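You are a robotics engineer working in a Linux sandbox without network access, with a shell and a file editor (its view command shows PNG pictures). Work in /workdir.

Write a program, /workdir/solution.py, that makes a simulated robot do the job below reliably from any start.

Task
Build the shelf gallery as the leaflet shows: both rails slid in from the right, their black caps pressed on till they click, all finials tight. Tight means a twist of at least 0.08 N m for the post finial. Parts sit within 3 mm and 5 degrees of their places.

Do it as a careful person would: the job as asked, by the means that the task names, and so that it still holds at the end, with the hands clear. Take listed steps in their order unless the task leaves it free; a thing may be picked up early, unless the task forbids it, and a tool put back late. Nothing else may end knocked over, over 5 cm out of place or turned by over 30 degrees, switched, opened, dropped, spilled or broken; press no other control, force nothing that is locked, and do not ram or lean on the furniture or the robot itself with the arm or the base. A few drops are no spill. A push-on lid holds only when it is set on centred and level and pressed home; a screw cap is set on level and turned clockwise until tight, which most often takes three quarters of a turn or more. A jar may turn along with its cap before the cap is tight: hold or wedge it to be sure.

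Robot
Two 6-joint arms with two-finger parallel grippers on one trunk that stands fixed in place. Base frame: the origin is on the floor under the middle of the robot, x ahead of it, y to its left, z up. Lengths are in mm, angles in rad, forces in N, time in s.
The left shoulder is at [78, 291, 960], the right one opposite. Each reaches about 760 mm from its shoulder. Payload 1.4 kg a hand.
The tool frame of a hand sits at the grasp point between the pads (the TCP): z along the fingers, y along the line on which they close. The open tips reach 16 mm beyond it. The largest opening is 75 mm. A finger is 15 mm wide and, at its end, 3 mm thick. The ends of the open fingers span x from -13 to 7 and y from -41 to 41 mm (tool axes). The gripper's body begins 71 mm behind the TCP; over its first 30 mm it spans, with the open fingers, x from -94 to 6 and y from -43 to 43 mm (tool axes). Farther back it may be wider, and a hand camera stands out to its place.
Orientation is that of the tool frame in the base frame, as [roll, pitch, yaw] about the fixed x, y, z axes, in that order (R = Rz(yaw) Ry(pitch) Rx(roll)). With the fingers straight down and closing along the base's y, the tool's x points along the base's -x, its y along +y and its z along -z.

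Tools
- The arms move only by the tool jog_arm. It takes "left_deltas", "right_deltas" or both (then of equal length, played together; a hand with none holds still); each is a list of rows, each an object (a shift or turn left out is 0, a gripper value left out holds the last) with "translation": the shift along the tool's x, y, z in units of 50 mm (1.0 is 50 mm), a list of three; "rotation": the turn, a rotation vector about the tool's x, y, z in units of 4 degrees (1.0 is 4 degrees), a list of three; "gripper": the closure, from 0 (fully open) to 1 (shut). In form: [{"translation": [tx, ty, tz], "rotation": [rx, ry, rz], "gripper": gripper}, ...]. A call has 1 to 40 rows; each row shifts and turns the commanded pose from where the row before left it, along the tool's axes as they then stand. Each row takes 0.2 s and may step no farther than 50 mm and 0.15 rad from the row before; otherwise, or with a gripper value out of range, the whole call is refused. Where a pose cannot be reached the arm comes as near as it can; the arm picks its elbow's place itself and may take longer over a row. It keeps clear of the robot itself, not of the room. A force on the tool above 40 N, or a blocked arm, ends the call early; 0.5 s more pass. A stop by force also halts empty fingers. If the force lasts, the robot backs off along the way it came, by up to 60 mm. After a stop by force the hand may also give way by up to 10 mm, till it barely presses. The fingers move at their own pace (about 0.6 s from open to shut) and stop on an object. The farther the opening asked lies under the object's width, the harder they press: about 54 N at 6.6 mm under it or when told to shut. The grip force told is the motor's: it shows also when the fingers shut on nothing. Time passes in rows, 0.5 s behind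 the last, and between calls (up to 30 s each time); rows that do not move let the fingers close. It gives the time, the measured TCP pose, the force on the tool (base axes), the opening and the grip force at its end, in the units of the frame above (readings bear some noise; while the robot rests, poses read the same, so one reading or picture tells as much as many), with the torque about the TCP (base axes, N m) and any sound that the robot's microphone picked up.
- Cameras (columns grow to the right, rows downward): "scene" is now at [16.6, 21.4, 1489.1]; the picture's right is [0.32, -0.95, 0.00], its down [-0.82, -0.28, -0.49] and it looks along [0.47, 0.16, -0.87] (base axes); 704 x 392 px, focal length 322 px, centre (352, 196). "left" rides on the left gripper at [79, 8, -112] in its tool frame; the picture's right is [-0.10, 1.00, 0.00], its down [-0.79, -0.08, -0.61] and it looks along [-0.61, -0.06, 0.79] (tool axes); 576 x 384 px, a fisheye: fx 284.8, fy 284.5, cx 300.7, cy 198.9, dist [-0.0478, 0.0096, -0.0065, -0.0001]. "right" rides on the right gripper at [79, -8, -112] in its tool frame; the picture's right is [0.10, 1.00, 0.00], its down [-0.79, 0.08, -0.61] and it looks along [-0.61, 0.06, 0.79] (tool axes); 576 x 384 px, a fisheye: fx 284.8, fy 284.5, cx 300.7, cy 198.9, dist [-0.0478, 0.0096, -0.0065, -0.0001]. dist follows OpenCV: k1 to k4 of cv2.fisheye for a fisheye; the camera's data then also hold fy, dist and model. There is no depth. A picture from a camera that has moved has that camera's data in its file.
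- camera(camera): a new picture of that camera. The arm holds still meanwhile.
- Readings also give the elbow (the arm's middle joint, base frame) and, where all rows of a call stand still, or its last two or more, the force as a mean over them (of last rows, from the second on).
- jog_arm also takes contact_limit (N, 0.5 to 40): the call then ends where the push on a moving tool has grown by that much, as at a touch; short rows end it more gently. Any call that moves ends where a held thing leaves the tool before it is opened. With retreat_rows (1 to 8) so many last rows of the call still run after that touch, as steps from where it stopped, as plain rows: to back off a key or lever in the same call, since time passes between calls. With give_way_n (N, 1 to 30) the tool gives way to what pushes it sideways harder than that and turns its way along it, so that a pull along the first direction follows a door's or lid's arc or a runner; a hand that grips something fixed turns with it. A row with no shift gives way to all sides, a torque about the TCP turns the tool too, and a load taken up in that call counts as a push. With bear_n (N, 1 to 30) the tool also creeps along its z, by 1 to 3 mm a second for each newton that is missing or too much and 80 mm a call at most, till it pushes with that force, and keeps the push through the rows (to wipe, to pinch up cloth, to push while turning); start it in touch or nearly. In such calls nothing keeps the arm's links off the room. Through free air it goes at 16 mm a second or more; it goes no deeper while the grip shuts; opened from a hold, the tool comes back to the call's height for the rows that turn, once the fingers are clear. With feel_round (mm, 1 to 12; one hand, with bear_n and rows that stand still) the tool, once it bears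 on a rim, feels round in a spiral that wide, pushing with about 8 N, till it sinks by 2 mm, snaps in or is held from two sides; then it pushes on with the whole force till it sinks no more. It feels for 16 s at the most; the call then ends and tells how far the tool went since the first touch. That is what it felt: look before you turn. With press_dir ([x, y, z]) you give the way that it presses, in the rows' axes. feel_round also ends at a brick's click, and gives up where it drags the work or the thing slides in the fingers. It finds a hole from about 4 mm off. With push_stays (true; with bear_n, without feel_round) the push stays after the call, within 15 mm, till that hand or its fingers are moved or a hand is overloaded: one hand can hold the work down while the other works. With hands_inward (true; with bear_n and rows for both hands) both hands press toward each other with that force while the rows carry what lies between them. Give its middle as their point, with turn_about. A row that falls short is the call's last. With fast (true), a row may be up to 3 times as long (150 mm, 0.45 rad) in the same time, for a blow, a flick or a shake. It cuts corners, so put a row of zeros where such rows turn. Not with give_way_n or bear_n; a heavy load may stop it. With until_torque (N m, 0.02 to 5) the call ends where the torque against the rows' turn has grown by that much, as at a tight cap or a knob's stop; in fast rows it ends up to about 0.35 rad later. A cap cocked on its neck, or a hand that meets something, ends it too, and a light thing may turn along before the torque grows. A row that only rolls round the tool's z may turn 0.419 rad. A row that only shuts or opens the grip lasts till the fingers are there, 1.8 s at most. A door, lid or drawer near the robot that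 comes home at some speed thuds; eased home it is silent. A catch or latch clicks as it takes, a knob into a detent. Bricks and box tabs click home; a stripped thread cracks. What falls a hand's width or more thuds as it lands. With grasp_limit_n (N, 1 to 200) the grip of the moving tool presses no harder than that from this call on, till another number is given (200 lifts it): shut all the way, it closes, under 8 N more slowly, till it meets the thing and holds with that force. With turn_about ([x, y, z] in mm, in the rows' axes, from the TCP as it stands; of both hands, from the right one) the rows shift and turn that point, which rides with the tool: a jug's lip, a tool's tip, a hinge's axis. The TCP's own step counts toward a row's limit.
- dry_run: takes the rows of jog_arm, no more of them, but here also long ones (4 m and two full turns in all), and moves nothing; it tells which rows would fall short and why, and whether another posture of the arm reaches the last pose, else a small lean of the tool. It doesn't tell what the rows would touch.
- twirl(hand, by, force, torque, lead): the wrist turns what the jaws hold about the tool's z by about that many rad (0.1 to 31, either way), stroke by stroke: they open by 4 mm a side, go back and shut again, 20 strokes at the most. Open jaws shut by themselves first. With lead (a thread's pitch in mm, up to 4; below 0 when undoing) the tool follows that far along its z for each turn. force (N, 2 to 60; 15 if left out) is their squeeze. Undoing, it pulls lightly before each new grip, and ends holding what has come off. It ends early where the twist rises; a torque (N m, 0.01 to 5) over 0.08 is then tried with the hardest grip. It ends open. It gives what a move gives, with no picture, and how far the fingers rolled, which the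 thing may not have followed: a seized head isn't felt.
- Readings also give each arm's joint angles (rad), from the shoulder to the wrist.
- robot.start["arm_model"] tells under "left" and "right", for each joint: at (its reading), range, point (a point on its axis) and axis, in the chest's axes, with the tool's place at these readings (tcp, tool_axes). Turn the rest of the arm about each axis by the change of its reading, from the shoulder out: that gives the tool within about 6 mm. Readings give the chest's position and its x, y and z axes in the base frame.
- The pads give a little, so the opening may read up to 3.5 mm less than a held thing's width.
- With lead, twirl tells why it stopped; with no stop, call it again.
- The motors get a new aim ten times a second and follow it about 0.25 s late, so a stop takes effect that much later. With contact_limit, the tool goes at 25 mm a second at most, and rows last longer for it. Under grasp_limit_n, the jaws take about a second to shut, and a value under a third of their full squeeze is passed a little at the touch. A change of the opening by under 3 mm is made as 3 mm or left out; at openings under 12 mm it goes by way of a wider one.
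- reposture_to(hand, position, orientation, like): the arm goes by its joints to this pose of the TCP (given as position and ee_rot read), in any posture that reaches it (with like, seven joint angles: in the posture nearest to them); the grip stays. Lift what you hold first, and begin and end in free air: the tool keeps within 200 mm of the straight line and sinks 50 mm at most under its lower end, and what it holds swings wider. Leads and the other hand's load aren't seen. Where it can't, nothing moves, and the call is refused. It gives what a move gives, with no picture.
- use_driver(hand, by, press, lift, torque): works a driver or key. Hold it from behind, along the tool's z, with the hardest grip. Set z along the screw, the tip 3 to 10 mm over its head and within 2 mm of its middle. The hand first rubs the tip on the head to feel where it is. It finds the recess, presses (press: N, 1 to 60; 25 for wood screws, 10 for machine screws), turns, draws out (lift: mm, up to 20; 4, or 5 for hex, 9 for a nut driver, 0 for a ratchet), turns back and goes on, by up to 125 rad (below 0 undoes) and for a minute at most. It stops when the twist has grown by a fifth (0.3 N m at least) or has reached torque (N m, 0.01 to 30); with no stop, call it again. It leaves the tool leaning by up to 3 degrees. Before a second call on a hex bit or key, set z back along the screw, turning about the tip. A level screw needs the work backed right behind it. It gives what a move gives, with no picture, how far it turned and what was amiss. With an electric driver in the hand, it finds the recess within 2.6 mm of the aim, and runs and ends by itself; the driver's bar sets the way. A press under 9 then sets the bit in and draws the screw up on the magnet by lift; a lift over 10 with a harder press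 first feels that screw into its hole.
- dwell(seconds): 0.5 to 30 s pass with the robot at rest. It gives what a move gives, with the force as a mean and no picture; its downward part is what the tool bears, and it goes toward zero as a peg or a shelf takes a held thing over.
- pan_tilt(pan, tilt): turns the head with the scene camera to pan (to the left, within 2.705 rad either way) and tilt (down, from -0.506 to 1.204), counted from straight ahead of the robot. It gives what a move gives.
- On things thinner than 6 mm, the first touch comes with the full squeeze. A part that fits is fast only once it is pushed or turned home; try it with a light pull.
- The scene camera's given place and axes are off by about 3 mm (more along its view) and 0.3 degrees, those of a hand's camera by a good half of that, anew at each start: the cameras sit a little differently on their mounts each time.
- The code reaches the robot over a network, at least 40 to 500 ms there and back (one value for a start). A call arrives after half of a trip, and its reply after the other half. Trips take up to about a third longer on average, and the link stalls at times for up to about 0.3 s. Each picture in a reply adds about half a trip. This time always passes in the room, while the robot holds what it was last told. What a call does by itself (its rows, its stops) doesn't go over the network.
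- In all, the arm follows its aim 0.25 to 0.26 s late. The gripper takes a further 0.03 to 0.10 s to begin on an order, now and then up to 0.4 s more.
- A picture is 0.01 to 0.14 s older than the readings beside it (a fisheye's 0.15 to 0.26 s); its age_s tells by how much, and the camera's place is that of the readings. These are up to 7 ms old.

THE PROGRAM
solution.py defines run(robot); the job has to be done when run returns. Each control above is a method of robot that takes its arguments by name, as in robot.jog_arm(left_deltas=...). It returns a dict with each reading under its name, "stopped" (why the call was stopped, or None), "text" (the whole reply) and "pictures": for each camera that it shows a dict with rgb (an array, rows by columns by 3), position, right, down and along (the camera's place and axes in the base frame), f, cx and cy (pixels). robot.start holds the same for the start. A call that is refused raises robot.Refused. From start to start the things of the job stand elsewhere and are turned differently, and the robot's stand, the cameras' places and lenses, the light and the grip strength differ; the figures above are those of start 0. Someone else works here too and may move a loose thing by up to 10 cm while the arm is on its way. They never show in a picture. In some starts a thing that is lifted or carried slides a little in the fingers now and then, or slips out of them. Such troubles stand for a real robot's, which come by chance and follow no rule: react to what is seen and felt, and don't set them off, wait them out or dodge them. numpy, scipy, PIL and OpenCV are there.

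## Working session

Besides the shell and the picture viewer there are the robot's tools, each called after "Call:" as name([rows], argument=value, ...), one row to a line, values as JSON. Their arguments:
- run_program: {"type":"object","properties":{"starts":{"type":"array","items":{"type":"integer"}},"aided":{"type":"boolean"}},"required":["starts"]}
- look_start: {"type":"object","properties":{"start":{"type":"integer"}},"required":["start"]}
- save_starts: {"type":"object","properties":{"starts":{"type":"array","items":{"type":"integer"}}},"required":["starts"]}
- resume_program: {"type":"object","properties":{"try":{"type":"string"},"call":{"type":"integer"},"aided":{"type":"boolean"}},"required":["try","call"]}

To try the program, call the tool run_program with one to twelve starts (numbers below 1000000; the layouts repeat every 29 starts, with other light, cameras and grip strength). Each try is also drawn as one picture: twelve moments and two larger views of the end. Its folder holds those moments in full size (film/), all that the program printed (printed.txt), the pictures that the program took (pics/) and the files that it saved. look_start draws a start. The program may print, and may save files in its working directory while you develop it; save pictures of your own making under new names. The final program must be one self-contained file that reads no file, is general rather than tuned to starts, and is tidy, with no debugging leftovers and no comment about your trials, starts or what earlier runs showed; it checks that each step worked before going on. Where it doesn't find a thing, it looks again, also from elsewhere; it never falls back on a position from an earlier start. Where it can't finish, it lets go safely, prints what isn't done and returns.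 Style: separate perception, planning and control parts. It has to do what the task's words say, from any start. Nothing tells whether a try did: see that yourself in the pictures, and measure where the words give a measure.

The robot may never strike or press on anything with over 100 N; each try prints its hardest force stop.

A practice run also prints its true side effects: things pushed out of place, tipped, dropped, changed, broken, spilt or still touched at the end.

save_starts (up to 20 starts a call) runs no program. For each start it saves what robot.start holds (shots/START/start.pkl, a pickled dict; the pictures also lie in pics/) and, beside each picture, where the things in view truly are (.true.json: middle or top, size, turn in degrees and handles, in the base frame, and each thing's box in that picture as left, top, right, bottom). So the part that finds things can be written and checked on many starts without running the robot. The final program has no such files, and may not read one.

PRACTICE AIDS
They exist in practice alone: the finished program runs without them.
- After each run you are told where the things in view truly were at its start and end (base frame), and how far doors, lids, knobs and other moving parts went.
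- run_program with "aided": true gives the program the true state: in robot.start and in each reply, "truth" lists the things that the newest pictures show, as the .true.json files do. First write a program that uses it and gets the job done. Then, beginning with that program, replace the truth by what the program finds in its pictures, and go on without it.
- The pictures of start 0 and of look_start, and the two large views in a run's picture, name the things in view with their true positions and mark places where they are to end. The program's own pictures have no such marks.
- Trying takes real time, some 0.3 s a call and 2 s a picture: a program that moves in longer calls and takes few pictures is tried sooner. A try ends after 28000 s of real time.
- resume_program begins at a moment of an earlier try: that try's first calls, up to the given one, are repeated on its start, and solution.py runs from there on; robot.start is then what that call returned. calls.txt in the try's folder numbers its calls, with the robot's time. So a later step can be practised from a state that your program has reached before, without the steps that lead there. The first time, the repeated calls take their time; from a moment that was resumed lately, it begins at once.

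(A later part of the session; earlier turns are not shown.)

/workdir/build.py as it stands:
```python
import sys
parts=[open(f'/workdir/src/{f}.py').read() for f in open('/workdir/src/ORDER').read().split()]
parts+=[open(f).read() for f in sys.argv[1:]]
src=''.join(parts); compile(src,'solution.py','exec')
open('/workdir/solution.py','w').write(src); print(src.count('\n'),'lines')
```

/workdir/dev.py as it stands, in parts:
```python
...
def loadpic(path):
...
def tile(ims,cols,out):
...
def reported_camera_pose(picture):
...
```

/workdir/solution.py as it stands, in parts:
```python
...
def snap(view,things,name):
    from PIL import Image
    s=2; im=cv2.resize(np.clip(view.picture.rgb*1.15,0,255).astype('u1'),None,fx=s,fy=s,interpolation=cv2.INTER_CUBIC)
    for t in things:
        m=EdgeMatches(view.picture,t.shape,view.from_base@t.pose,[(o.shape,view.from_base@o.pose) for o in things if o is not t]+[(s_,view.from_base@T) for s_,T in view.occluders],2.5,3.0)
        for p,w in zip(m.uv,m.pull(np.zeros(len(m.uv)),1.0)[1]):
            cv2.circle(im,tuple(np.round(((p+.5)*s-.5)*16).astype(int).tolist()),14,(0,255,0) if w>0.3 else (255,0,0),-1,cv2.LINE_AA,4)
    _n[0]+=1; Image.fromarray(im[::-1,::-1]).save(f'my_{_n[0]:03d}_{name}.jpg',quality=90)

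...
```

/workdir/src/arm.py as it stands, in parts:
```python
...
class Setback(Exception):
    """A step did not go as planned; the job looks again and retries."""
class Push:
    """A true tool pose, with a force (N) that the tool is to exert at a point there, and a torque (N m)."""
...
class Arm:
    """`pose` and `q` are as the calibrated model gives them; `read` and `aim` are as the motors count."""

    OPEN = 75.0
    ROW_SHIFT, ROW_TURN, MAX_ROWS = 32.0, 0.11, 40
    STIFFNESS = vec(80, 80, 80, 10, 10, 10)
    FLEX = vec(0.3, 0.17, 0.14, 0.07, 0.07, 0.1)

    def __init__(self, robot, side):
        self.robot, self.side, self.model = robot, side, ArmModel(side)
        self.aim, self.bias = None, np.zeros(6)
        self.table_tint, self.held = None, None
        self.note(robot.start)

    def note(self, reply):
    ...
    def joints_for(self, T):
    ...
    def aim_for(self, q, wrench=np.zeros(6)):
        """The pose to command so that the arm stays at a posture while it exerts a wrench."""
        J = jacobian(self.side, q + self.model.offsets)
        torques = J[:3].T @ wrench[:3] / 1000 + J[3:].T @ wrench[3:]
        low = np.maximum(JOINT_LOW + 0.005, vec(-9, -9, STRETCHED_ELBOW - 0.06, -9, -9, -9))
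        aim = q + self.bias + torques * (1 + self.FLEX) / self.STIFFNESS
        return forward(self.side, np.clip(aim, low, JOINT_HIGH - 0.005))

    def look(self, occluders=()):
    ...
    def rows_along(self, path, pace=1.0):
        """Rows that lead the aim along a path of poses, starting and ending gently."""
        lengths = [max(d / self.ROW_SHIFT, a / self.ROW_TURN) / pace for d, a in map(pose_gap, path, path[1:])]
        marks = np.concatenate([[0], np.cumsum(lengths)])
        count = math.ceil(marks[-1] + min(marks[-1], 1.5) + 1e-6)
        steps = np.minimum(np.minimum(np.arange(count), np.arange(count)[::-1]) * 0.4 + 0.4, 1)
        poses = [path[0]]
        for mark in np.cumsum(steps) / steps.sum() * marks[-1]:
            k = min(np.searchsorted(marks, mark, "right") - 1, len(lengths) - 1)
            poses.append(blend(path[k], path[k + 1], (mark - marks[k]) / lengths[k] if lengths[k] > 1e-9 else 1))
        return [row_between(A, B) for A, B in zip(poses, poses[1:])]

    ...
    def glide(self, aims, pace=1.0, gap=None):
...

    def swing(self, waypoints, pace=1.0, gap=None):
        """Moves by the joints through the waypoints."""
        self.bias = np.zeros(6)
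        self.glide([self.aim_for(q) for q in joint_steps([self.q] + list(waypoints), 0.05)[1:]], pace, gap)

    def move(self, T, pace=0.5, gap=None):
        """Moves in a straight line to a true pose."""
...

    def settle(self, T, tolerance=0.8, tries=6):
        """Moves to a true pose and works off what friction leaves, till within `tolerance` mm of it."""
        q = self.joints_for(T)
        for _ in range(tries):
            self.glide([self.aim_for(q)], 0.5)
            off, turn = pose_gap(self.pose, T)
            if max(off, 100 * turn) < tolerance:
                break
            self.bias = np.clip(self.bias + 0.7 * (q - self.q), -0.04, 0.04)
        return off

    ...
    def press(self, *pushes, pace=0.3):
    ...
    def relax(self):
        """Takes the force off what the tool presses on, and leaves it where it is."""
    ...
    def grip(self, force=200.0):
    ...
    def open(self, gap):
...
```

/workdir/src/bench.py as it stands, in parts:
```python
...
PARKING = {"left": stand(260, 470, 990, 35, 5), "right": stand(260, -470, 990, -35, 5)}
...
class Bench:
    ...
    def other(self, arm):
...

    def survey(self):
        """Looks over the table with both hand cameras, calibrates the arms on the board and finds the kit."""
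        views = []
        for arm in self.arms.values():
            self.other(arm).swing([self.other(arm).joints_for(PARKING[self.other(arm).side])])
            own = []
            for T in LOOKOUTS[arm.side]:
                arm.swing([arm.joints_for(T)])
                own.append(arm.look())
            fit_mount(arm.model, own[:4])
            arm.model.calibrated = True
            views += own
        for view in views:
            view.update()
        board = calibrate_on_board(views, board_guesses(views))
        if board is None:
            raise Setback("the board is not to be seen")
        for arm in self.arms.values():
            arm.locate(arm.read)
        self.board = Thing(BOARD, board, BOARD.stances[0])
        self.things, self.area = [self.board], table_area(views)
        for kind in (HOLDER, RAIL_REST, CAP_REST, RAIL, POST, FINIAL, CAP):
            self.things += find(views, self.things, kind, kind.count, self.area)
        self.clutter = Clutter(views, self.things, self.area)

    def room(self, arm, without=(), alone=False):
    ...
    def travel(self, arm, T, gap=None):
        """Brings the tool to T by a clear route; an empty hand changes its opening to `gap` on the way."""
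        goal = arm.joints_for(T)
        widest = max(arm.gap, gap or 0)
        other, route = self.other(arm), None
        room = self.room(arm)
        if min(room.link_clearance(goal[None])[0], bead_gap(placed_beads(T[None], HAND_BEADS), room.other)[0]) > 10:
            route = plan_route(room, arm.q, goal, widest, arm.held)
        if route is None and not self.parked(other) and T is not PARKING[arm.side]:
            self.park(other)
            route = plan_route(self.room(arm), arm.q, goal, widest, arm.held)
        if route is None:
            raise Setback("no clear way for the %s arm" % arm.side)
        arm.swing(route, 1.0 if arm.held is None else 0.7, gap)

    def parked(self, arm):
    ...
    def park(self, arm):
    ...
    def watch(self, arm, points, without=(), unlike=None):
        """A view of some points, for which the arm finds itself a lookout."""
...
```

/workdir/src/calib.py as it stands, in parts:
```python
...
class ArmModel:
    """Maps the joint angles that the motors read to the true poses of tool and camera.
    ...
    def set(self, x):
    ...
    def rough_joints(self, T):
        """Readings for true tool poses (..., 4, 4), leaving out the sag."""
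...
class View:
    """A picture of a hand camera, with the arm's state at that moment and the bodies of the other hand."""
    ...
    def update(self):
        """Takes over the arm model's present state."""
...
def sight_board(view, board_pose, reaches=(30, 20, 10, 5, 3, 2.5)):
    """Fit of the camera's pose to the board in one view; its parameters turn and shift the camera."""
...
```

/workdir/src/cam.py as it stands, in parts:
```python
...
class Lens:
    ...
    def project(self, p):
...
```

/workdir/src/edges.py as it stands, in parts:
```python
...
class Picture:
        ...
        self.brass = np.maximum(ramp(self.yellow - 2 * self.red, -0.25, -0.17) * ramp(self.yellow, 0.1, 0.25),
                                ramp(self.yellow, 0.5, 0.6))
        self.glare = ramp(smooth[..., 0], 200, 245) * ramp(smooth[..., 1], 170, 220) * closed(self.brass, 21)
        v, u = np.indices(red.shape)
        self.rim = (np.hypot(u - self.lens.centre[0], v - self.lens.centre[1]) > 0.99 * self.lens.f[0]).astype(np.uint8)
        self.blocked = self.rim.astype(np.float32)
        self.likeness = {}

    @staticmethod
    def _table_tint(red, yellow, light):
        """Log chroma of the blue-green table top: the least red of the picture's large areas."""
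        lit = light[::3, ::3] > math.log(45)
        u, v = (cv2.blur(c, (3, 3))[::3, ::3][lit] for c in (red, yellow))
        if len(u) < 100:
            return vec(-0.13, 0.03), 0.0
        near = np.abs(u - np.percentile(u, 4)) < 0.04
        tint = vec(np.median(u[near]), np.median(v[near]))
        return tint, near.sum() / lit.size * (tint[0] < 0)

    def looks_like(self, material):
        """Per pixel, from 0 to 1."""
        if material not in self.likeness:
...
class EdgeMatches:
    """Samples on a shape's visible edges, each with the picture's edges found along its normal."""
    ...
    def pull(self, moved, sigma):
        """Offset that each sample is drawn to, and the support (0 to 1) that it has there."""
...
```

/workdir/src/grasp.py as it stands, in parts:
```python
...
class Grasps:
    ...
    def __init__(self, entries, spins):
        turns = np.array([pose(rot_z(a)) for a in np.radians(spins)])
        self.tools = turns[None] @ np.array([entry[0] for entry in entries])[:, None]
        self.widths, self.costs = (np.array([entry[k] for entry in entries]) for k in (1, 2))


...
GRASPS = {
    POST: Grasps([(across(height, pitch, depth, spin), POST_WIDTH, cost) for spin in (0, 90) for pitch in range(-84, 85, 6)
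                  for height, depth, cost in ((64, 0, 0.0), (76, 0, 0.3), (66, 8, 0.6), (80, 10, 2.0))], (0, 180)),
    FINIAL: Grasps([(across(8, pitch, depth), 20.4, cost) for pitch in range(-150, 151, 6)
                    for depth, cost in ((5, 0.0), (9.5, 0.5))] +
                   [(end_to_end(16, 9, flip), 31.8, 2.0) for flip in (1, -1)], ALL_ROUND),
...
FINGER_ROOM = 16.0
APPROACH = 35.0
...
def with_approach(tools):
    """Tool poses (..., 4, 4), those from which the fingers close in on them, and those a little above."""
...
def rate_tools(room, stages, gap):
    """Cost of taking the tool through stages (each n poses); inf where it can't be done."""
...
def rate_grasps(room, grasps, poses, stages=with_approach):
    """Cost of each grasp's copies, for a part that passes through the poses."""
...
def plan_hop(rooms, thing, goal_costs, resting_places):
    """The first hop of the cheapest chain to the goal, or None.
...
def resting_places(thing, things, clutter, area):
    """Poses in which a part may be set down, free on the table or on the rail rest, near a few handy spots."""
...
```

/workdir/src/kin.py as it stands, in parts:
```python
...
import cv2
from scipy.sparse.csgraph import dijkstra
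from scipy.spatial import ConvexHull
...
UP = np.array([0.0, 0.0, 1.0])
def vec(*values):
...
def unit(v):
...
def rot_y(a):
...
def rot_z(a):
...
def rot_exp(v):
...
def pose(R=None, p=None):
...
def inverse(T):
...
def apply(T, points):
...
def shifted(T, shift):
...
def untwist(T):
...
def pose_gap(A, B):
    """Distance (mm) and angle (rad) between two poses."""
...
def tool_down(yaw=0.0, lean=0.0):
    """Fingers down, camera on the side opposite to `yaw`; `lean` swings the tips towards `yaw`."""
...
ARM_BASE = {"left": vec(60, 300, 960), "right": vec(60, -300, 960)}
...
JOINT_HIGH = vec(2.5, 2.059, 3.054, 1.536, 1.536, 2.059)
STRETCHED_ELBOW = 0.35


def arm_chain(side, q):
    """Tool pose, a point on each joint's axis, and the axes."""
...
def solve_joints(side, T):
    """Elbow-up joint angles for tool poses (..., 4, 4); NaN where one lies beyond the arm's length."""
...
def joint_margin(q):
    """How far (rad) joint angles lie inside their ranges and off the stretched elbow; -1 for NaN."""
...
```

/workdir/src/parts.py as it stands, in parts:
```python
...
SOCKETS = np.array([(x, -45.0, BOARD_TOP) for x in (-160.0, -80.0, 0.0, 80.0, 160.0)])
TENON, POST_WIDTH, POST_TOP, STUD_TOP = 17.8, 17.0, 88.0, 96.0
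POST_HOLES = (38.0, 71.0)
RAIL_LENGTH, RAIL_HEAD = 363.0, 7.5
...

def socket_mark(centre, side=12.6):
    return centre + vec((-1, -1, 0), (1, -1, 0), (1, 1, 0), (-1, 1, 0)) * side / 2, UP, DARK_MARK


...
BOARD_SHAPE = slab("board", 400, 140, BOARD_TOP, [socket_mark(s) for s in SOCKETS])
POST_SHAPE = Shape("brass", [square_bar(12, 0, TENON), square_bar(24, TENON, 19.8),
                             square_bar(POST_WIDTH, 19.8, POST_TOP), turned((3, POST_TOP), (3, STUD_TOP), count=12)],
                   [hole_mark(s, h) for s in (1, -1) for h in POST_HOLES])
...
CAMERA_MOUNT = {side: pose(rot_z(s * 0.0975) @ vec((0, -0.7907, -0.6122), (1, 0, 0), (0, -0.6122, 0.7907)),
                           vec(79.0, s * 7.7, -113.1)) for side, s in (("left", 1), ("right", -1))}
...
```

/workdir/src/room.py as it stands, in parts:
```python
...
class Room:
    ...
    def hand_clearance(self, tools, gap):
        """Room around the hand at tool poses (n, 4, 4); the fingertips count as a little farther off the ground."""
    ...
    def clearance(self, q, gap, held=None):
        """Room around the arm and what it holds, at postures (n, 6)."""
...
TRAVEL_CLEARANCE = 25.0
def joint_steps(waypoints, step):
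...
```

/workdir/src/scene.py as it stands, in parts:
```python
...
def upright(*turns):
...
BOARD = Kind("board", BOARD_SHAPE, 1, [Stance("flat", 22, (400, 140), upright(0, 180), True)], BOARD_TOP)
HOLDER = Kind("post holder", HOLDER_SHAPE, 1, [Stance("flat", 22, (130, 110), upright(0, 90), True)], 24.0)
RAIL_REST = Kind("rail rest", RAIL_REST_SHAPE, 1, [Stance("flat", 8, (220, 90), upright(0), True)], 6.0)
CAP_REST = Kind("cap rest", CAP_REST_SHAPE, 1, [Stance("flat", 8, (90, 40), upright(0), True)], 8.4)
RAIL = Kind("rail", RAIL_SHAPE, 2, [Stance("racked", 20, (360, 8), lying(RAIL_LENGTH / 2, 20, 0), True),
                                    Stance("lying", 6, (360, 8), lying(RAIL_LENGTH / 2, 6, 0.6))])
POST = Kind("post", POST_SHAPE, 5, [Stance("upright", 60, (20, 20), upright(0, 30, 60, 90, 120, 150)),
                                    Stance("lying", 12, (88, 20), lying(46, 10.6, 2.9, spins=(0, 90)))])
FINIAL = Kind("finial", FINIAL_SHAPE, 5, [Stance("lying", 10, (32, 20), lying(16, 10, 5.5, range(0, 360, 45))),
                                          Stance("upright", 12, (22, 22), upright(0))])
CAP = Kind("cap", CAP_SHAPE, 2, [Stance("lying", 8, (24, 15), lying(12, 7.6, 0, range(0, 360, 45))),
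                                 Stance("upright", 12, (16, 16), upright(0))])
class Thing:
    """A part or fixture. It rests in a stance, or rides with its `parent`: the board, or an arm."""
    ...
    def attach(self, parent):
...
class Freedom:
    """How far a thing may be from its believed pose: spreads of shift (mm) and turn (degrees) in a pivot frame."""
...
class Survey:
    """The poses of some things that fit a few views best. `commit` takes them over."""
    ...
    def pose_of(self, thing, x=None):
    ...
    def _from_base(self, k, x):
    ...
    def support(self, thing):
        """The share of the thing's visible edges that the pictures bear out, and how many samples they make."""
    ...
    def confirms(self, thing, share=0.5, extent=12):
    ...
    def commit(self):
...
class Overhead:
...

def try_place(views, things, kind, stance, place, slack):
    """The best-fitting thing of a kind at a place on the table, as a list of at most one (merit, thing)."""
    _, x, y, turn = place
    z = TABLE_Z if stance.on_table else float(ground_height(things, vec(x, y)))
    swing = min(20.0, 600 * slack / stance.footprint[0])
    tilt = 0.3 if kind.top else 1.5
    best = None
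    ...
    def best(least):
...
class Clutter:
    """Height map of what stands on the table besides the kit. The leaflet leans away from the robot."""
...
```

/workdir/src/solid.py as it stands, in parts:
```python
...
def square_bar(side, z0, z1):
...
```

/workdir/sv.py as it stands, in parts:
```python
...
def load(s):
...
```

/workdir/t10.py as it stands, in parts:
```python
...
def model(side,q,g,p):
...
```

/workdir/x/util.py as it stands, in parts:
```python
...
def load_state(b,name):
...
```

View /workdir/runs/013_start27/film.png

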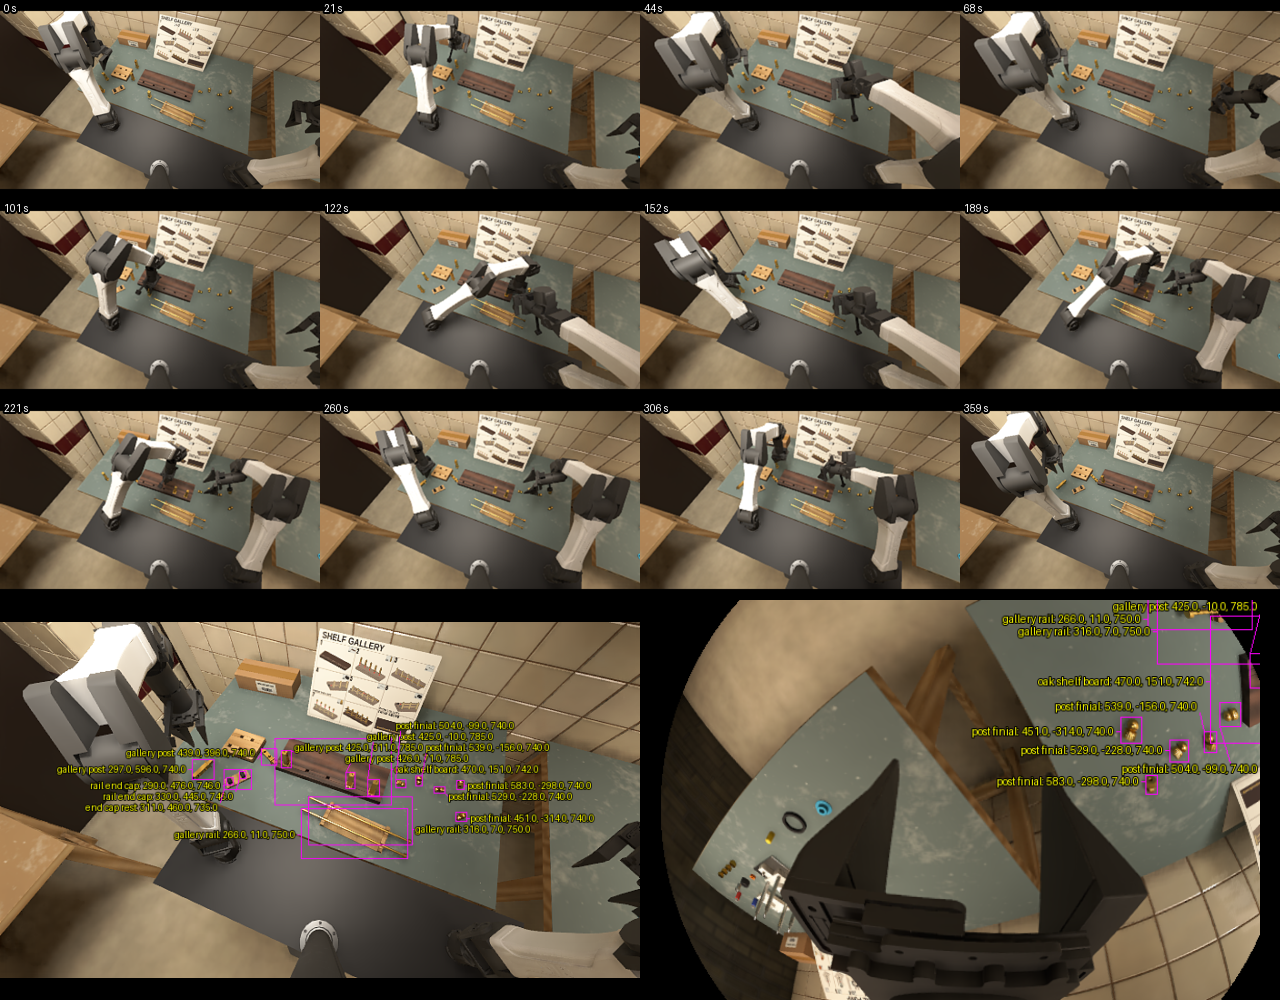

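```bash
cd /workdir && P=runs/013_start27/pics; python mont.py $P/049_left.png $P/086_left.png $P/090_left.png $P/104_left.png $P/125_left.png $P/156_left.png -c 3 -s 1
```

```text
(no output)
```

View /workdir/v/a.png

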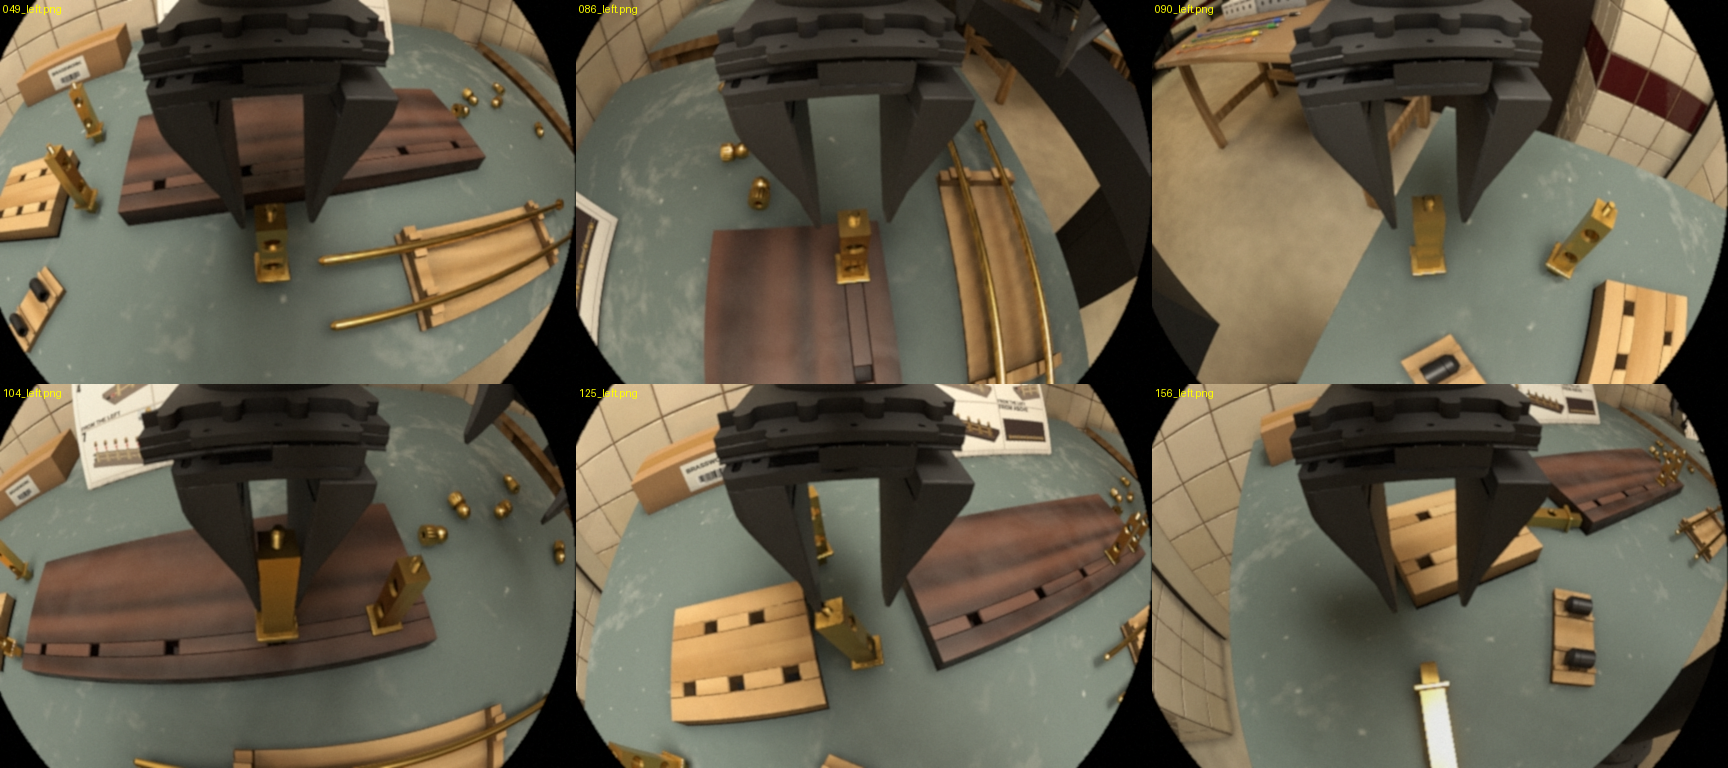

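```bash
cd /workdir && cat > rv.py <<'E'
from dev import *
exec(open('/workdir/x/util.py').read())
class FakeArm:
    def __init__(s,side): s.side=side; s.model=ArmModel(side); s.reply=None; s.pose=np.eye(4)
    def note(s,r): pass
class FB: pass
def state(run,name):
    b=FB(); b.arms={k:FakeArm(k) for k in ('left','right')}; load_state(b,f'/workdir/runs/{run}/{name}'); return b
def view(b,run,n,gap=75):
    f=glob.glob(f'/workdir/runs/{run}/pics/{n:03d}_*.png')[0]; sd='left' if 'left' in f.split('/')[-1] else 'right'; raw=loadpic(f)
    return View(raw,b.arms[sd].model,solve_joints(sd,reported_camera_pose(raw)@inverse(CAMERA_MOUNT[sd])),gap,b.arms[sd].table_tint)
def onboard(v,B):
    f=sight_board(v,B,(14,8,4,2.5)); v.camera=B@f.camera_on_board; v.from_base=inverse(v.camera); return f
def zoom(v,p,half,size,bodies=(),gain=1.2,spacing=2.0):
    c=apply(v.from_base,p); uv=v.lens.project(c); s=size/(2*half*285/np.linalg.norm(c))
    A=np.array([[-s,0,size/2+s*uv[0]],[0,-s,size/2+s*uv[1]]])
    im=cv2.warpAffine(np.clip(v.picture.rgb*gain,0,255).astype('u1'),A,(size,size),flags=cv2.INTER_CUBIC)
    for k,(sh,T) in enumerate(bodies):
        m=EdgeMatches(v.picture,sh,v.from_base@T,[(a,v.from_base@t) for j,(a,t) in enumerate(bodies) if j!=k],2.5,spacing)
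        for q in m.uv: cv2.circle(im,tuple(np.round((A@[*q,1])*16).astype(int).tolist()),16,(0,255,255),-1,cv2.LINE_AA,4)
    return im
E
cat > t28.py <<'E'
from rv import *
run='013_start27'; b=state(run,'s1.pkl'); B=b.board.pose; ims=[]
P=lambda k:B@pose(p=SOCKETS[k]-UP*TENON)
for n,k,gap in ((86,4,33),(87,4,75),(104,4,17),(121,3,33),(136,3,0),(122,3,75),(183,3,33),(135,3,75)):
    v=view(b,run,n,gap); f=onboard(v,B); print(n,round(f.share,2))
    ims.append(zoom(v,apply(P(k),vec(0,0,55)),50,450,[(POST_SHAPE,P(k)),(BOARD_SHAPE,B)]))
v=view(b,run,156,33); ims.append(cv2.resize(v.picture.rgb[0:120,237:357][::-1,::-1].astype('u1'),(450,450),interpolation=cv2.INTER_CUBIC))
v=view(b,run,136,0); onboard(v,B)
for k in (2,1): ims.append(zoom(v,apply(B,SOCKETS[k]),20,450,[(BOARD_SHAPE,B)],2))
v=view(b,run,64); onboard(v,B); ims.append(zoom(v,apply(B,SOCKETS[4]+UP*15),30,450,[(BOARD_SHAPE,B)],1.5))
tile(ims,4,'v/a.png')
E
python t28.py
```

```text
86 0.63
87 0.85
104 0.86
121 0.83
136 0.83
122 0.51
183 0.81
135 0.53
```

View /workdir/v/a.png

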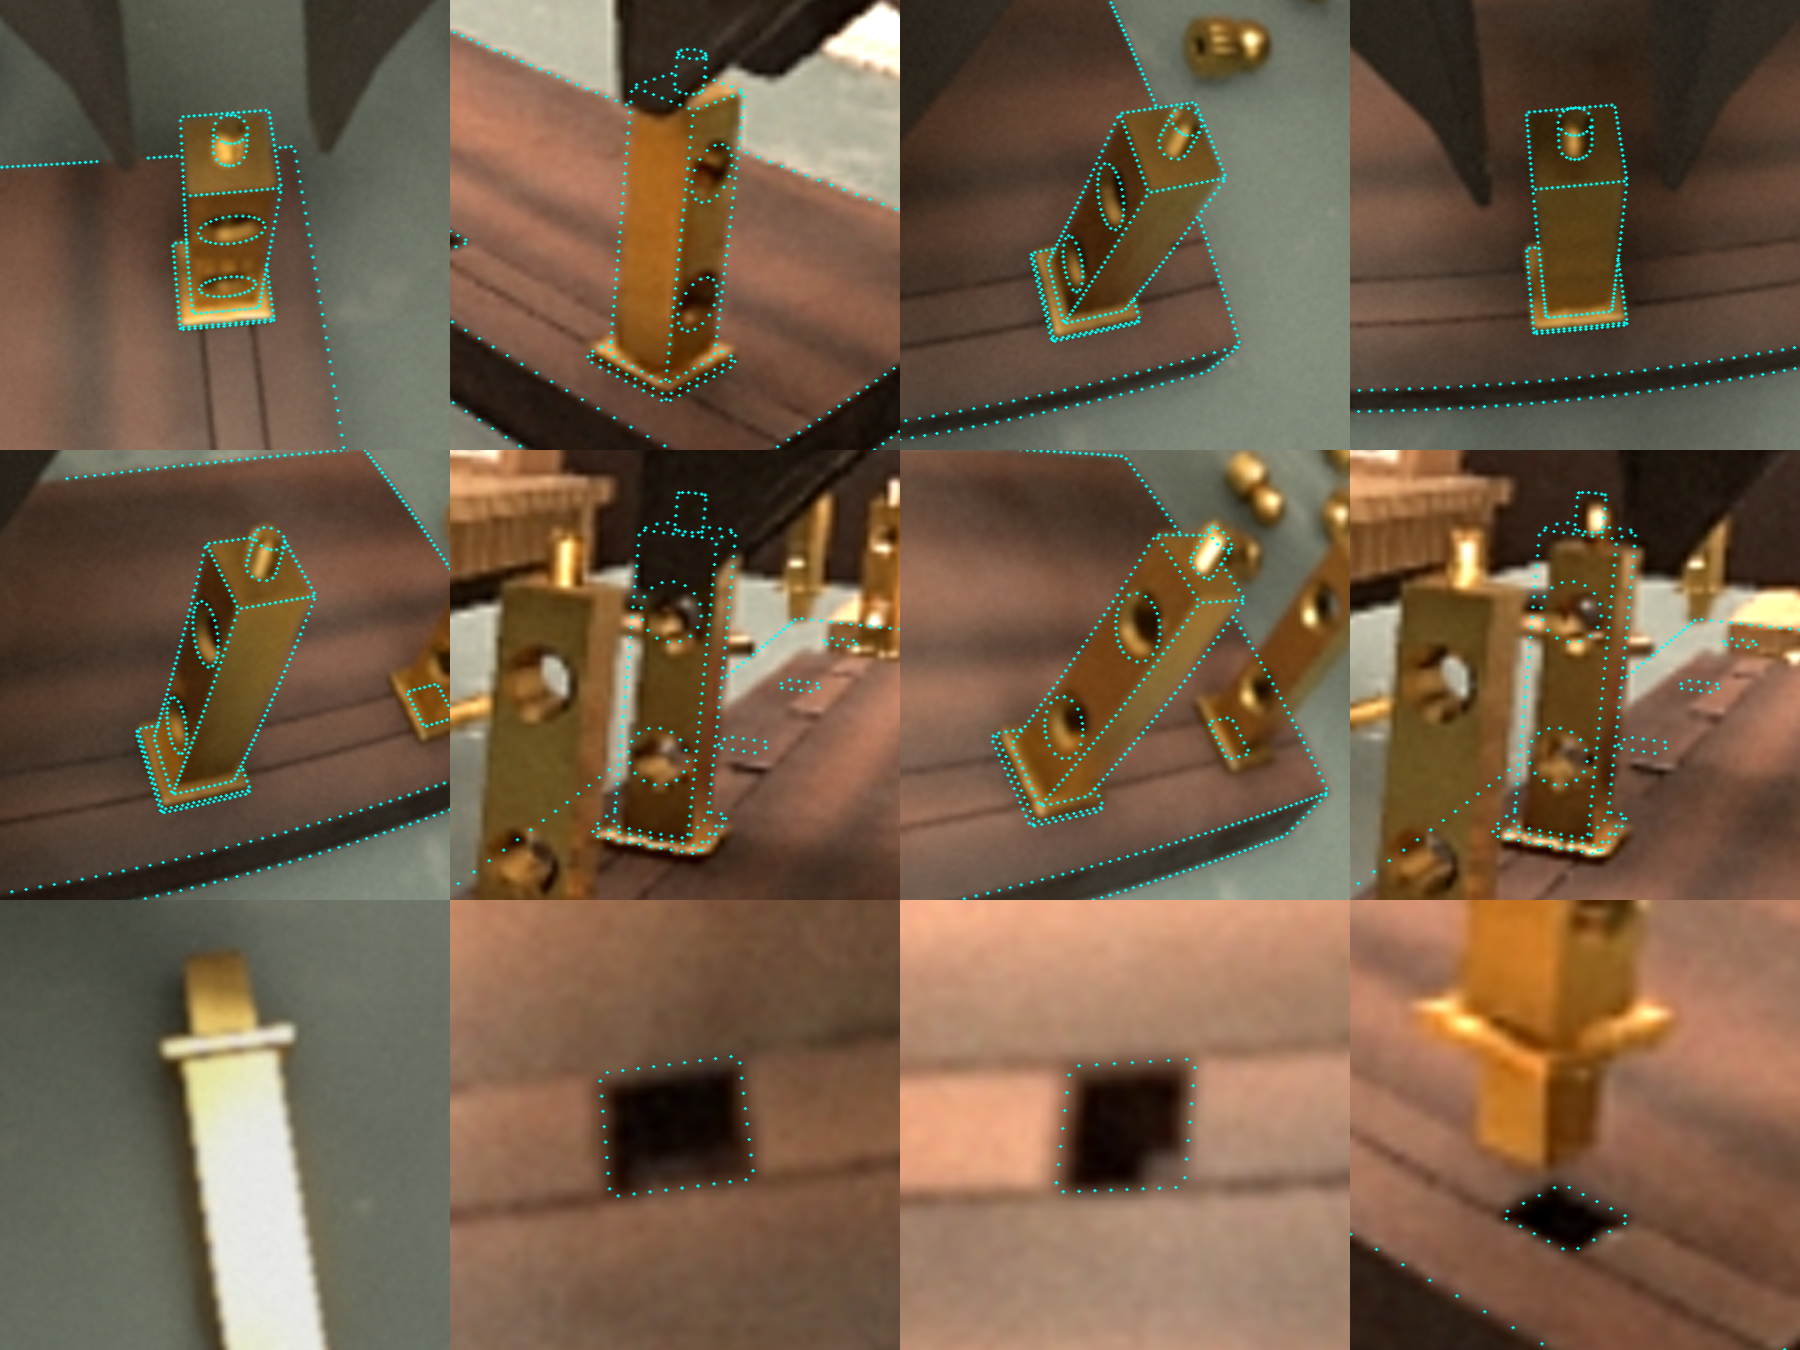

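```bash
cd /workdir && python - <<'E'
def sub(f,a,b):
    s=open(f).read(); assert a in s,(f,a); open(f,'w').write(s.replace(a,b))
sub('src/parts.py','square_bar(12, 0, TENON), square_bar(24, TENON, 19.8),','square_bar(11.4, 0, TENON), square_bar(24, TENON, 20.2),')
sub('src/parts.py','square_bar(POST_WIDTH, 19.8, POST_TOP)','square_bar(POST_WIDTH, 20.2, POST_TOP)')
sub('src/parts.py','side=12.6','side=12.3')
sub('src/arm.py','''        lengths = [max(d / self.ROW_SHIFT, a / self.ROW_TURN) / pace for d, a in map(pose_gap, path, path[1:])]
''','''        lengths = vec(*[max(d / self.ROW_SHIFT, a / self.ROW_TURN) for d, a in map(pose_gap, path, path[1:])]) / pace
''')
sub('src/arm.py','''    def swing(self, waypoints, pace=1.0, gap=None):
        """Moves by the joints through the waypoints."""
        self.bias = np.zeros(6)
        self.glide([self.aim_for(q) for q in joint_steps([self.q] + list(waypoints), 0.05)[1:]], pace, gap)
''','''    def swing(self, postures, pace=1.0, gap=None):
        """Moves through postures that lie close together, each reached at its own pace."""
        self.bias = np.zeros(6)
        self.glide([self.aim_for(q) for q in postures], pace, gap)
''')
sub('src/bench.py','''            self.other(arm).swing([self.other(arm).joints_for(PARKING[self.other(arm).side])])
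''','''            self.sweep(self.other(arm), PARKING[self.other(arm).side])
''')
sub('src/bench.py','''                arm.swing([arm.joints_for(T)])
''','''                self.sweep(arm, T)
''')
sub('src/bench.py','''    def survey(self):''','''    @staticmethod
    def sweep(arm, T):
        """Moves between poses that are high over the table."""
        arm.swing(joint_steps([arm.q, arm.joints_for(T)], 0.05)[1:])

    def survey(self):''')
sub('src/bench.py','''        arm.swing(route, 1.0 if arm.held is None else 0.7, gap)
''','''        path = joint_steps([arm.q] + route, 0.03)
        clear = self.room(arm).clearance(path, widest, arm.held)
        pace = np.clip(minimum_filter1d(clear, 5) / 70, 0.2, 1.0 if arm.held is None else 0.7)
        arm.swing(path[1:], pace[1:], gap)
''')
sub('src/kin.py','from scipy.sparse','from scipy.ndimage import minimum_filter1d\nfrom scipy.sparse')
s=open('src/grasp.py').read()
s+='''

def plan_standoff(room, T, gap):
    """A pose straight back from the tool pose T, if possible with the fingers well clear of everything."""
    tools = np.array([shifted(T, -d * T[:3, 2]) for d in np.arange(APPROACH - 10, 101, 10)])
    clear = np.where(joint_margin(room.model.rough_joints(tools)) > 0.03, room.hand_clearance(tools, gap), -1e3)
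    return tools[np.minimum(clear, TRAVEL_CLEARANCE).argmax()]


FINGERTIPS = np.array([(x, y, 16.0) for x in (-4.4, 6.5) for y in (-3, 3)])


def give_under(model, tools, point, force):
    """How far (rad) the softest joint gives when the tool exerts a force at a point."""
    gives = []
    for q in model.rough_joints(tools):
        _, origins, axes = arm_chain(model.side, q + model.offsets)
        gives.append(np.abs((np.cross(axes, point - origins) @ force / 1000) / JOINT_STIFFNESS).max())
    return np.array(gives)


def plan_prod(room, points, way, force):
    """Tool poses with the shut fingertips behind each of the points, to push along `way`, or None."""
    axes = np.array([tool_down(math.radians(yaw), math.radians(lean)) @ rot_z(math.radians(spin))
                     for yaw in range(0, 360, 12) for lean in range(0, 76, 12) for spin in range(0, 360, 45)])
    axes = axes[axes[:, :, 2] @ way > -0.1]
    tips = FINGERTIPS @ axes.swapaxes(1, 2)
    reach = tips.mean(1) + np.outer((tips @ way).max(1) - tips.mean(1) @ way, way)
    stages = [np.array([pose(R, point - r) for R, r in zip(axes, reach)]) for point in points]
    cost = rate_tools(room, stages + with_approach(stages[0])[1:], 0.0)
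    usable = np.isfinite(cost)
    cost[usable] += 25 * give_under(room.model, stages[-1][usable], points[-1], force * way) - 2 * axes[usable, :, 2] @ way
    return [tools[cost.argmin()] for tools in stages] if usable.any() else None
'''
open('src/grasp.py','w').write(s)
sub('src/kin.py','STRETCHED_ELBOW = 0.35\n','STRETCHED_ELBOW = 0.35\nJOINT_STIFFNESS = vec(80, 80, 80, 10, 10, 10)\n')
sub('src/arm.py','    STIFFNESS = vec(80, 80, 80, 10, 10, 10)\n','')
sub('src/arm.py','self.STIFFNESS','JOINT_STIFFNESS')
E
cat > src/handle.py <<'E'


# ----------------------------------------------------------------------------
# Control: taking, carrying and setting down parts
# ----------------------------------------------------------------------------
class Handler(Bench):
    """Brings parts into the hand that can fit them."""

    def on_table(self, thing, slack=1.0):
        return Freedom(thing, vec(4, 4, 1.2) * slack, (0.6, 0.6, slack * min(8.0, 200 / thing.shape.radius)))

    def in_hand(self, thing):
        flat = thing.kind in (POST, RAIL)
        return Freedom(thing, (2.5, 0.8, 2.5), (0.8, 2.5, 0.8) if flat else (2, 5, 2), thing.parent.pose)

    def board_about(self, point):
        return Freedom(self.board, (3, 3, 2), (0.25, 0.25, 0.4), pose(p=point))

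    def take(self, thing, hop):
        arm, gap = self.arms[hop.side], hop.width + FINGER_ROOM
        self.travel(arm, plan_standoff(self.room(arm, alone=True), thing.pose @ hop.grasp, gap), gap)
        survey = Survey([self.look(arm)], [self.on_table(thing)], self.things, (12, 6, 3.5, 2.5))
        if not survey.confirms(thing, 0.45):
            raise Setback("the %s is not where it was" % thing.kind.name)
        survey.commit()
        T = thing.pose @ hop.grasp
        arm.settle(shifted(T, -min(pose_gap(T, arm.pose)[0], 30) * T[:3, 2]), 2.0, 2)
        arm.settle(T, 1.5, 3, pace=0.25)
        arm.grip()
        if not hop.width - 4.5 < arm.gap < hop.width + 1.5:
            self.let_go(arm, gap)
            raise Setback("the fingers missed the %s" % thing.kind.name)
        thing.attach(arm)
        thing.local[1, 3] -= apply(thing.local, UP * (inverse(thing.local)[2, 3]))[1] * (hop.width < 22)
        arm.held = thing
        arm.move(shifted(T, 25 * UP), 0.25)

    def let_go(self, arm, gap, parent=None):
        """Opens the fingers without load on them and draws them back."""
        arm.relax()
        thing, arm.held = arm.held, None
        if thing is not None:
            thing.attach(parent)
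        arm.open(gap)
        arm.move(plan_standoff(self.room(arm), arm.pose, gap), 0.25)

    def set_down(self, thing, hop):
        arm = self.arms[hop.side]
        grasps = inverse(thing.local)
        spins = np.array([pose(rot_z(a)) for a in GRASPS[thing.kind].spins])
        targets = hop.target @ spins
        cost = rate_tools(self.room(arm, alone=True), with_approach(targets @ grasps), hop.width + FINGER_ROOM)
        if not np.isfinite(cost.min()):
            raise Setback("no way to set the %s down" % thing.kind.name)
        T = targets[cost.argmin()] @ grasps
        self.travel(arm, shifted(T, 25 * UP))
        arm.settle(shifted(T, 5 * UP), 1.5, 3, pace=0.25)
        arm.press(Push(shifted(T, -UP), -1.5 * UP, apply(T @ thing.local, thing.shape.middle)), pace=0.15)
        self.let_go(arm, hop.width + FINGER_ROOM)
        thing.pose, thing.stance = shifted(hop.target, (thing.pose - hop.target)[:3, 3] * vec(1, 1, 0)), hop.stance

    def plan(self, thing, goal_costs):
        """`goal_costs(room)` rates the grasps at the goal for the room's arm."""
        rooms = {side: self.room(arm, [thing], alone=True) for side, arm in self.arms.items()}
        return plan_hop(rooms, thing, {side: goal_costs(room) for side, room in rooms.items()},
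                        lambda: resting_places(thing, self.things, self.clutter, self.area))

    def fetch(self, thing, goal_costs):
        """Passes a part on till an arm holds it in a way that suits the goal; returns that arm."""
        for _ in range(4):
            hop = self.plan(thing, goal_costs)
            if hop is None:
                break
            self.take(thing, hop)
            if hop.target is None:
                return self.arms[hop.side]
            self.set_down(thing, hop)
        raise Setback("no way to bring the %s to its place" % thing.kind.name)

    def best_spin(self, arm, seats, lift):
        """Of like poses for the held part in the board's frame, the one that suits the arm best."""
        tools = self.board.pose @ np.array(seats) @ inverse(arm.held.local)
        stages = with_approach(tools) + [np.array([shifted(T, lift) for T in tools])]
        cost = rate_tools(self.room(arm, alone=True), stages, arm.gap + 10)
        if not np.isfinite(cost.min()):
            raise Setback("the %s can't be brought to its place as it is held" % arm.held.kind.name)
        return seats[cost.argmin()]

    def sight_held(self, arm, points, lookouts=1):
        """Measures the held part against the board, with its own camera and that of the other hand."""
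        thing, focus, views = arm.held, points.mean(0), []
        unlike = unit(focus - (arm.pose @ arm.model.mount)[:3, 3])
        for _ in range(lookouts):
            views.append(self.watch(self.other(arm), points, [thing], unlike))
            unlike = unit(focus - views[-1].camera[:3, 3])
        survey = Survey([self.look(arm)] + views, [self.board_about(focus), self.in_hand(thing)], self.things,
                        (12, 6, 3.5, 2.5))
        if not (survey.confirms(thing, 0.35) and survey.confirms(self.board)):
            raise Setback("the %s is not in the hand as thought" % thing.kind.name)
        survey.commit()
E
cat > src/fitting.py <<'E'


# ----------------------------------------------------------------------------
# Control: fitting each kind of part
# ----------------------------------------------------------------------------
def post_seat(socket):
    return pose(p=SOCKETS[socket] - UP * TENON)


def rail_seat(level):
    return pose(rot_y(-math.pi / 2), SOCKETS[-1] + vec(POST_WIDTH / 2 + RAIL_HEAD, 0, POST_HOLES[level] - TENON))


class Fitter(Handler):
    """Seats are poses in the board's frame."""

    def fit_post(self, post, socket):
        """The tenon's corner goes in first, is drawn into the socket's corner, and the post is then set upright."""
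        board = self.board
        arm = self.fetch(post, lambda room: rate_grasps(room, GRASPS[POST], [board.pose @ post_seat(socket)]))
        seat = self.best_spin(arm, [post_seat(socket) @ pose(rot_z(a)) for a in (0, math.pi)], 40 * UP)

        def tool(corner, tilt, inset, height):
            R = rot_exp(np.cross(UP, unit(corner)) * math.radians(tilt))
            return board.pose @ seat @ pose(R, corner * (6.1 - inset) + UP * (TENON + height) - R @ corner * 5.7) @ inverse(post.local)

        corners = vec((1, 1, 0), (1, -1, 0), (-1, 1, 0), (-1, -1, 0))
        stages = [np.array([tool(c, 8, 3.5, height) for c in corners]) for height in (0, 25)]
        corner = corners[rate_tools(self.room(arm, alone=True), stages, arm.gap).argmin()]
        self.travel(arm, tool(corner, 8, 3.5, 25))
        arm.settle(tool(corner, 8, 3.5, 9), 1.5, 2, pace=0.25)
        self.sight_held(arm, apply(board.pose @ seat, [UP * (TENON + h) for h in (2, 14, 35)]))
        arm.settle(tool(corner, 8, 3.5, 3), 1.0, 4)
        inward = (board.pose @ seat)[:3, :3] @ unit(corner)
        foot = apply(board.pose @ seat, UP * TENON)
        arm.press(Push(tool(corner, 8, 3.5, -1), -3 * UP, foot), Push(tool(corner, 8, 0, -3), 3 * inward - 3 * UP, foot),
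                  Push(tool(corner, 0, 0.4, -8), inward - 3 * UP, foot), Push(tool(corner, 0, 0.4, -TENON), -10 * UP, foot))
        if (inverse(board.pose @ seat) @ post.pose)[2, 3] > 9:
            raise Setback("the post did not go into its socket")
        self.let_go(arm, POST_WIDTH + FINGER_ROOM, board)
        post.local = seat
E
echo "kin cam solid edges parts calib scene room grasp arm bench handle fitting" > src/ORDER
python - <<'E'
def sub(f,a,b):
    s=open(f).read(); assert a in s,(f,a); open(f,'w').write(s.replace(a,b))
sub('/workdir/src/arm.py','def settle(self, T, tolerance=0.8, tries=6):','def settle(self, T, tolerance=0.8, tries=6, pace=0.4):')
sub('/workdir/src/arm.py','self.glide([self.aim_for(q)], 0.5)\n            off','self.glide([self.aim_for(q)], pace)\n            off')
sub('/workdir/src/grasp.py','''        turns = np.array([pose(rot_z(a)) for a in np.radians(spins)])
        self.tools = turns[None] @''','''        self.spins = np.radians(spins)
        self.tools = np.array([pose(rot_z(a)) for a in self.spins]) @''')
E
cat > x/util.py <<'E'

import pickle,os,sys,time,traceback
np.set_printoptions(precision=1,suppress=True,linewidth=200)
KINDS_={k.name:k for k in (BOARD,HOLDER,RAIL_REST,CAP_REST,RAIL,POST,FINIAL,CAP)}
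class Counting:
    def __init__(s,robot): s.r=robot; s.start=robot.start; s.n=0; s.pics=0; s.Refused=robot.Refused; s.t=0
    def __getattr__(s,k):
        f=getattr(s.r,k)
        def g(**kw):
            s.n+=1; s.pics+=k=='camera'; r=f(**kw); s.t=r.get('time',s.t)
            for l in r['text'].split('\n'):
                if any(w in l for w in ('click','thud','crack','heard','sound')) or (r.get('stopped') and 'stopped' in l): print(f'   [{s.n}] {l}')
            return r
        return g
def save_state(b,name):
    idx={t:k for k,t in enumerate(b.things)}
    th=[(t.kind.name,t.local,t.stance and t.stance.name,None if t.parent is None else (idx[t.parent] if t.parent in idx else t.parent.side)) for t in b.things]
    extra={k:v for k,v in b.__dict__.items() if k=='fitted'}
    if 'fitted' in extra: extra['fitted']={k:idx[v] for k,v in b.fitted.items()}
    pickle.dump(dict(things=th,area=b.area,cl=b.clutter.__dict__,n=b.robot.n,extra=extra,arms={s:dict(x=a.model.x,mount=a.model.mount,aim=a.aim,bias=a.bias,tint=a.table_tint) for s,a in b.arms.items()}),open(name,'wb'))
    print('checkpoint',name,'call',b.robot.n)
def load_state(b,name):
    d=pickle.load(open(name,'rb')); K=KINDS_
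    b.things=[Thing(K[n],T,next((s for s in K[n].stances if s.name==st),None)) for n,T,st,_ in d['things']]
    for t,(_,_,_,p) in zip(b.things,d['things']):
        if p is not None: t.parent=b.things[p] if isinstance(p,int) else b.arms[p]
        if isinstance(p,str): b.arms[p].held=t
    b.board=b.things[0]; b.area=d['area']; b.clutter=Clutter.__new__(Clutter); b.clutter.__dict__.update(d['cl'])
    if 'fitted' in d.get('extra',{}): b.fitted={k:b.things[v] for k,v in d['extra']['fitted'].items()}
    if hasattr(b,'robot'): b.robot.n=d.get('n',0)
    for s,a in b.arms.items():
        e=d['arms'][s]; a.model.set(e['x']); a.model.mount=e['mount']; a.model.calibrated=True; a.aim=e['aim']; a.bias=e['bias']; a.note(a.reply); a.table_tint=e['tint']
def d6(A,B):
    x=untwist(inverse(A)@B); return np.concatenate([x[:3],np.degrees(x[3:])])
def crop_(v,from_base,p,bodies,half=55,size=400,occ=()):
    c=apply(from_base,p); uv=v.lens.project(c); s=size/(2*half*285/np.linalg.norm(c))
    A=np.array([[-s,0,size/2+s*uv[0]],[0,-s,size/2+s*uv[1]]])
    im=cv2.warpAffine(np.clip(v.picture.rgb*1.2,0,255).astype('u1'),A,(size,size),flags=cv2.INTER_CUBIC)
    for k,(sh,T) in enumerate(bodies):
        if np.linalg.norm(apply(T,sh.middle)-p)>sh.radius+half*1.5: continue
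        m=EdgeMatches(v.picture,sh,from_base@T,[(a,from_base@t) for j,(a,t) in enumerate(list(bodies)+list(occ)) if j!=k],2.5,2.5)
        for q,w in zip(m.uv,m.pull(np.zeros(len(m.uv)),1.0)[1]): cv2.circle(im,tuple(np.round((A@[*q,1])*16).astype(int).tolist()),16,(0,255,255) if w>0.3 else (255,0,0),-1,cv2.LINE_AA,4)
    return im
_n=[0]
def savecrops(ims,name):
    from PIL import Image
    _n[0]+=1; Image.fromarray(np.hstack(ims)).save(f'my_{_n[0]:03d}_{name}.jpg',quality=88); return _n[0]
def snap(b,view,p,name,half=55): return savecrops([crop_(view,view.from_base,p,[(t.shape,t.pose) for t in b.things],half,occ=view.occluders)],name)
def instrument(robot):
    init=Survey.__init__; look=Arm.look
    def look2(s,*a,**k):
        v=look(s,*a,**k); v.index=robot.pics; return v
    Arm.look=look2
    def init2(s,views,freedoms,things,*a,**k):
        init(s,views,freedoms,things,*a,**k); who=sys._getframe(1).f_code.co_name
        if who=='try_place': return
        f=freedoms[-1]; p=freedoms[0].pivot[:3,3] if len(freedoms)>1 else f.thing.middle
        n=savecrops([crop_(v,s._from_base(j,s.fit.x),p,[(t.shape,s.pose_of(t)) for t in s.believed],occ=v.occluders) for j,v in enumerate(views)],who+'_'+f.thing.kind.name.replace(' ','_'))
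        x=s.fit.x.reshape(-1,6)*[1,1,1,57.3,57.3,57.3]
        print(f'  [{robot.n}] #{n} {who}',' '.join('%s %.2f/%d %s'%(g.thing.kind.name,*s.support(g.thing),x[j]) for j,g in enumerate(freedoms)),'cams',*[np.round(np.linalg.norm(r[:3]),1) for r in x[len(freedoms):]])
        T=list(s.believed)
        pickle.dump(dict(views=[(v.index,v.model.side,v.q,v.gap,v.picture.tint,[T_ for _,T_ in v.occluders],v.model.x,v.model.mount) for v in views],things=[(t.kind.name,s.believed[t],T.index(t.parent) if t.parent in s.believed else None) for t in T],freedoms=[(T.index(g.thing),g.spread,g.pivot) for g in freedoms],args=(a,k)),open(f'sv_{n:03d}.pkl','wb'))
    Survey.__init__=init2
def begin(robot,cls,state=None):
    robot=Counting(robot); instrument(robot); b=cls(robot)
    if robot.start.get('time',0)>1: load_state(b,state)
    return b,robot.start.get('time',0)>1
E
cat > x/e4.py <<'E'

def run(robot):
    b,resumed=begin(robot,Fitter)
    b.survey(); b.park(b.arms['right']); save_state(b,'s0.pkl'); board=b.board
    try:
        order=sorted(range(5),key=lambda k:apply(board.pose,SOCKETS[k])[1])
        posts=sorted([t for t in b.things if t.kind is POST],key=lambda t:np.linalg.norm(t.middle-ARM_BASE['left']))
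        for k,post in zip(order,posts):
            print('post',k); b.fit_post(post,k)
        for a in b.arms.values(): b.park(a)
        save_state(b,'s1.pkl')
    except Exception: traceback.print_exc(file=sys.stdout)
E
python build.py x/util.py x/e4.py
```

```text
1930 lines
```

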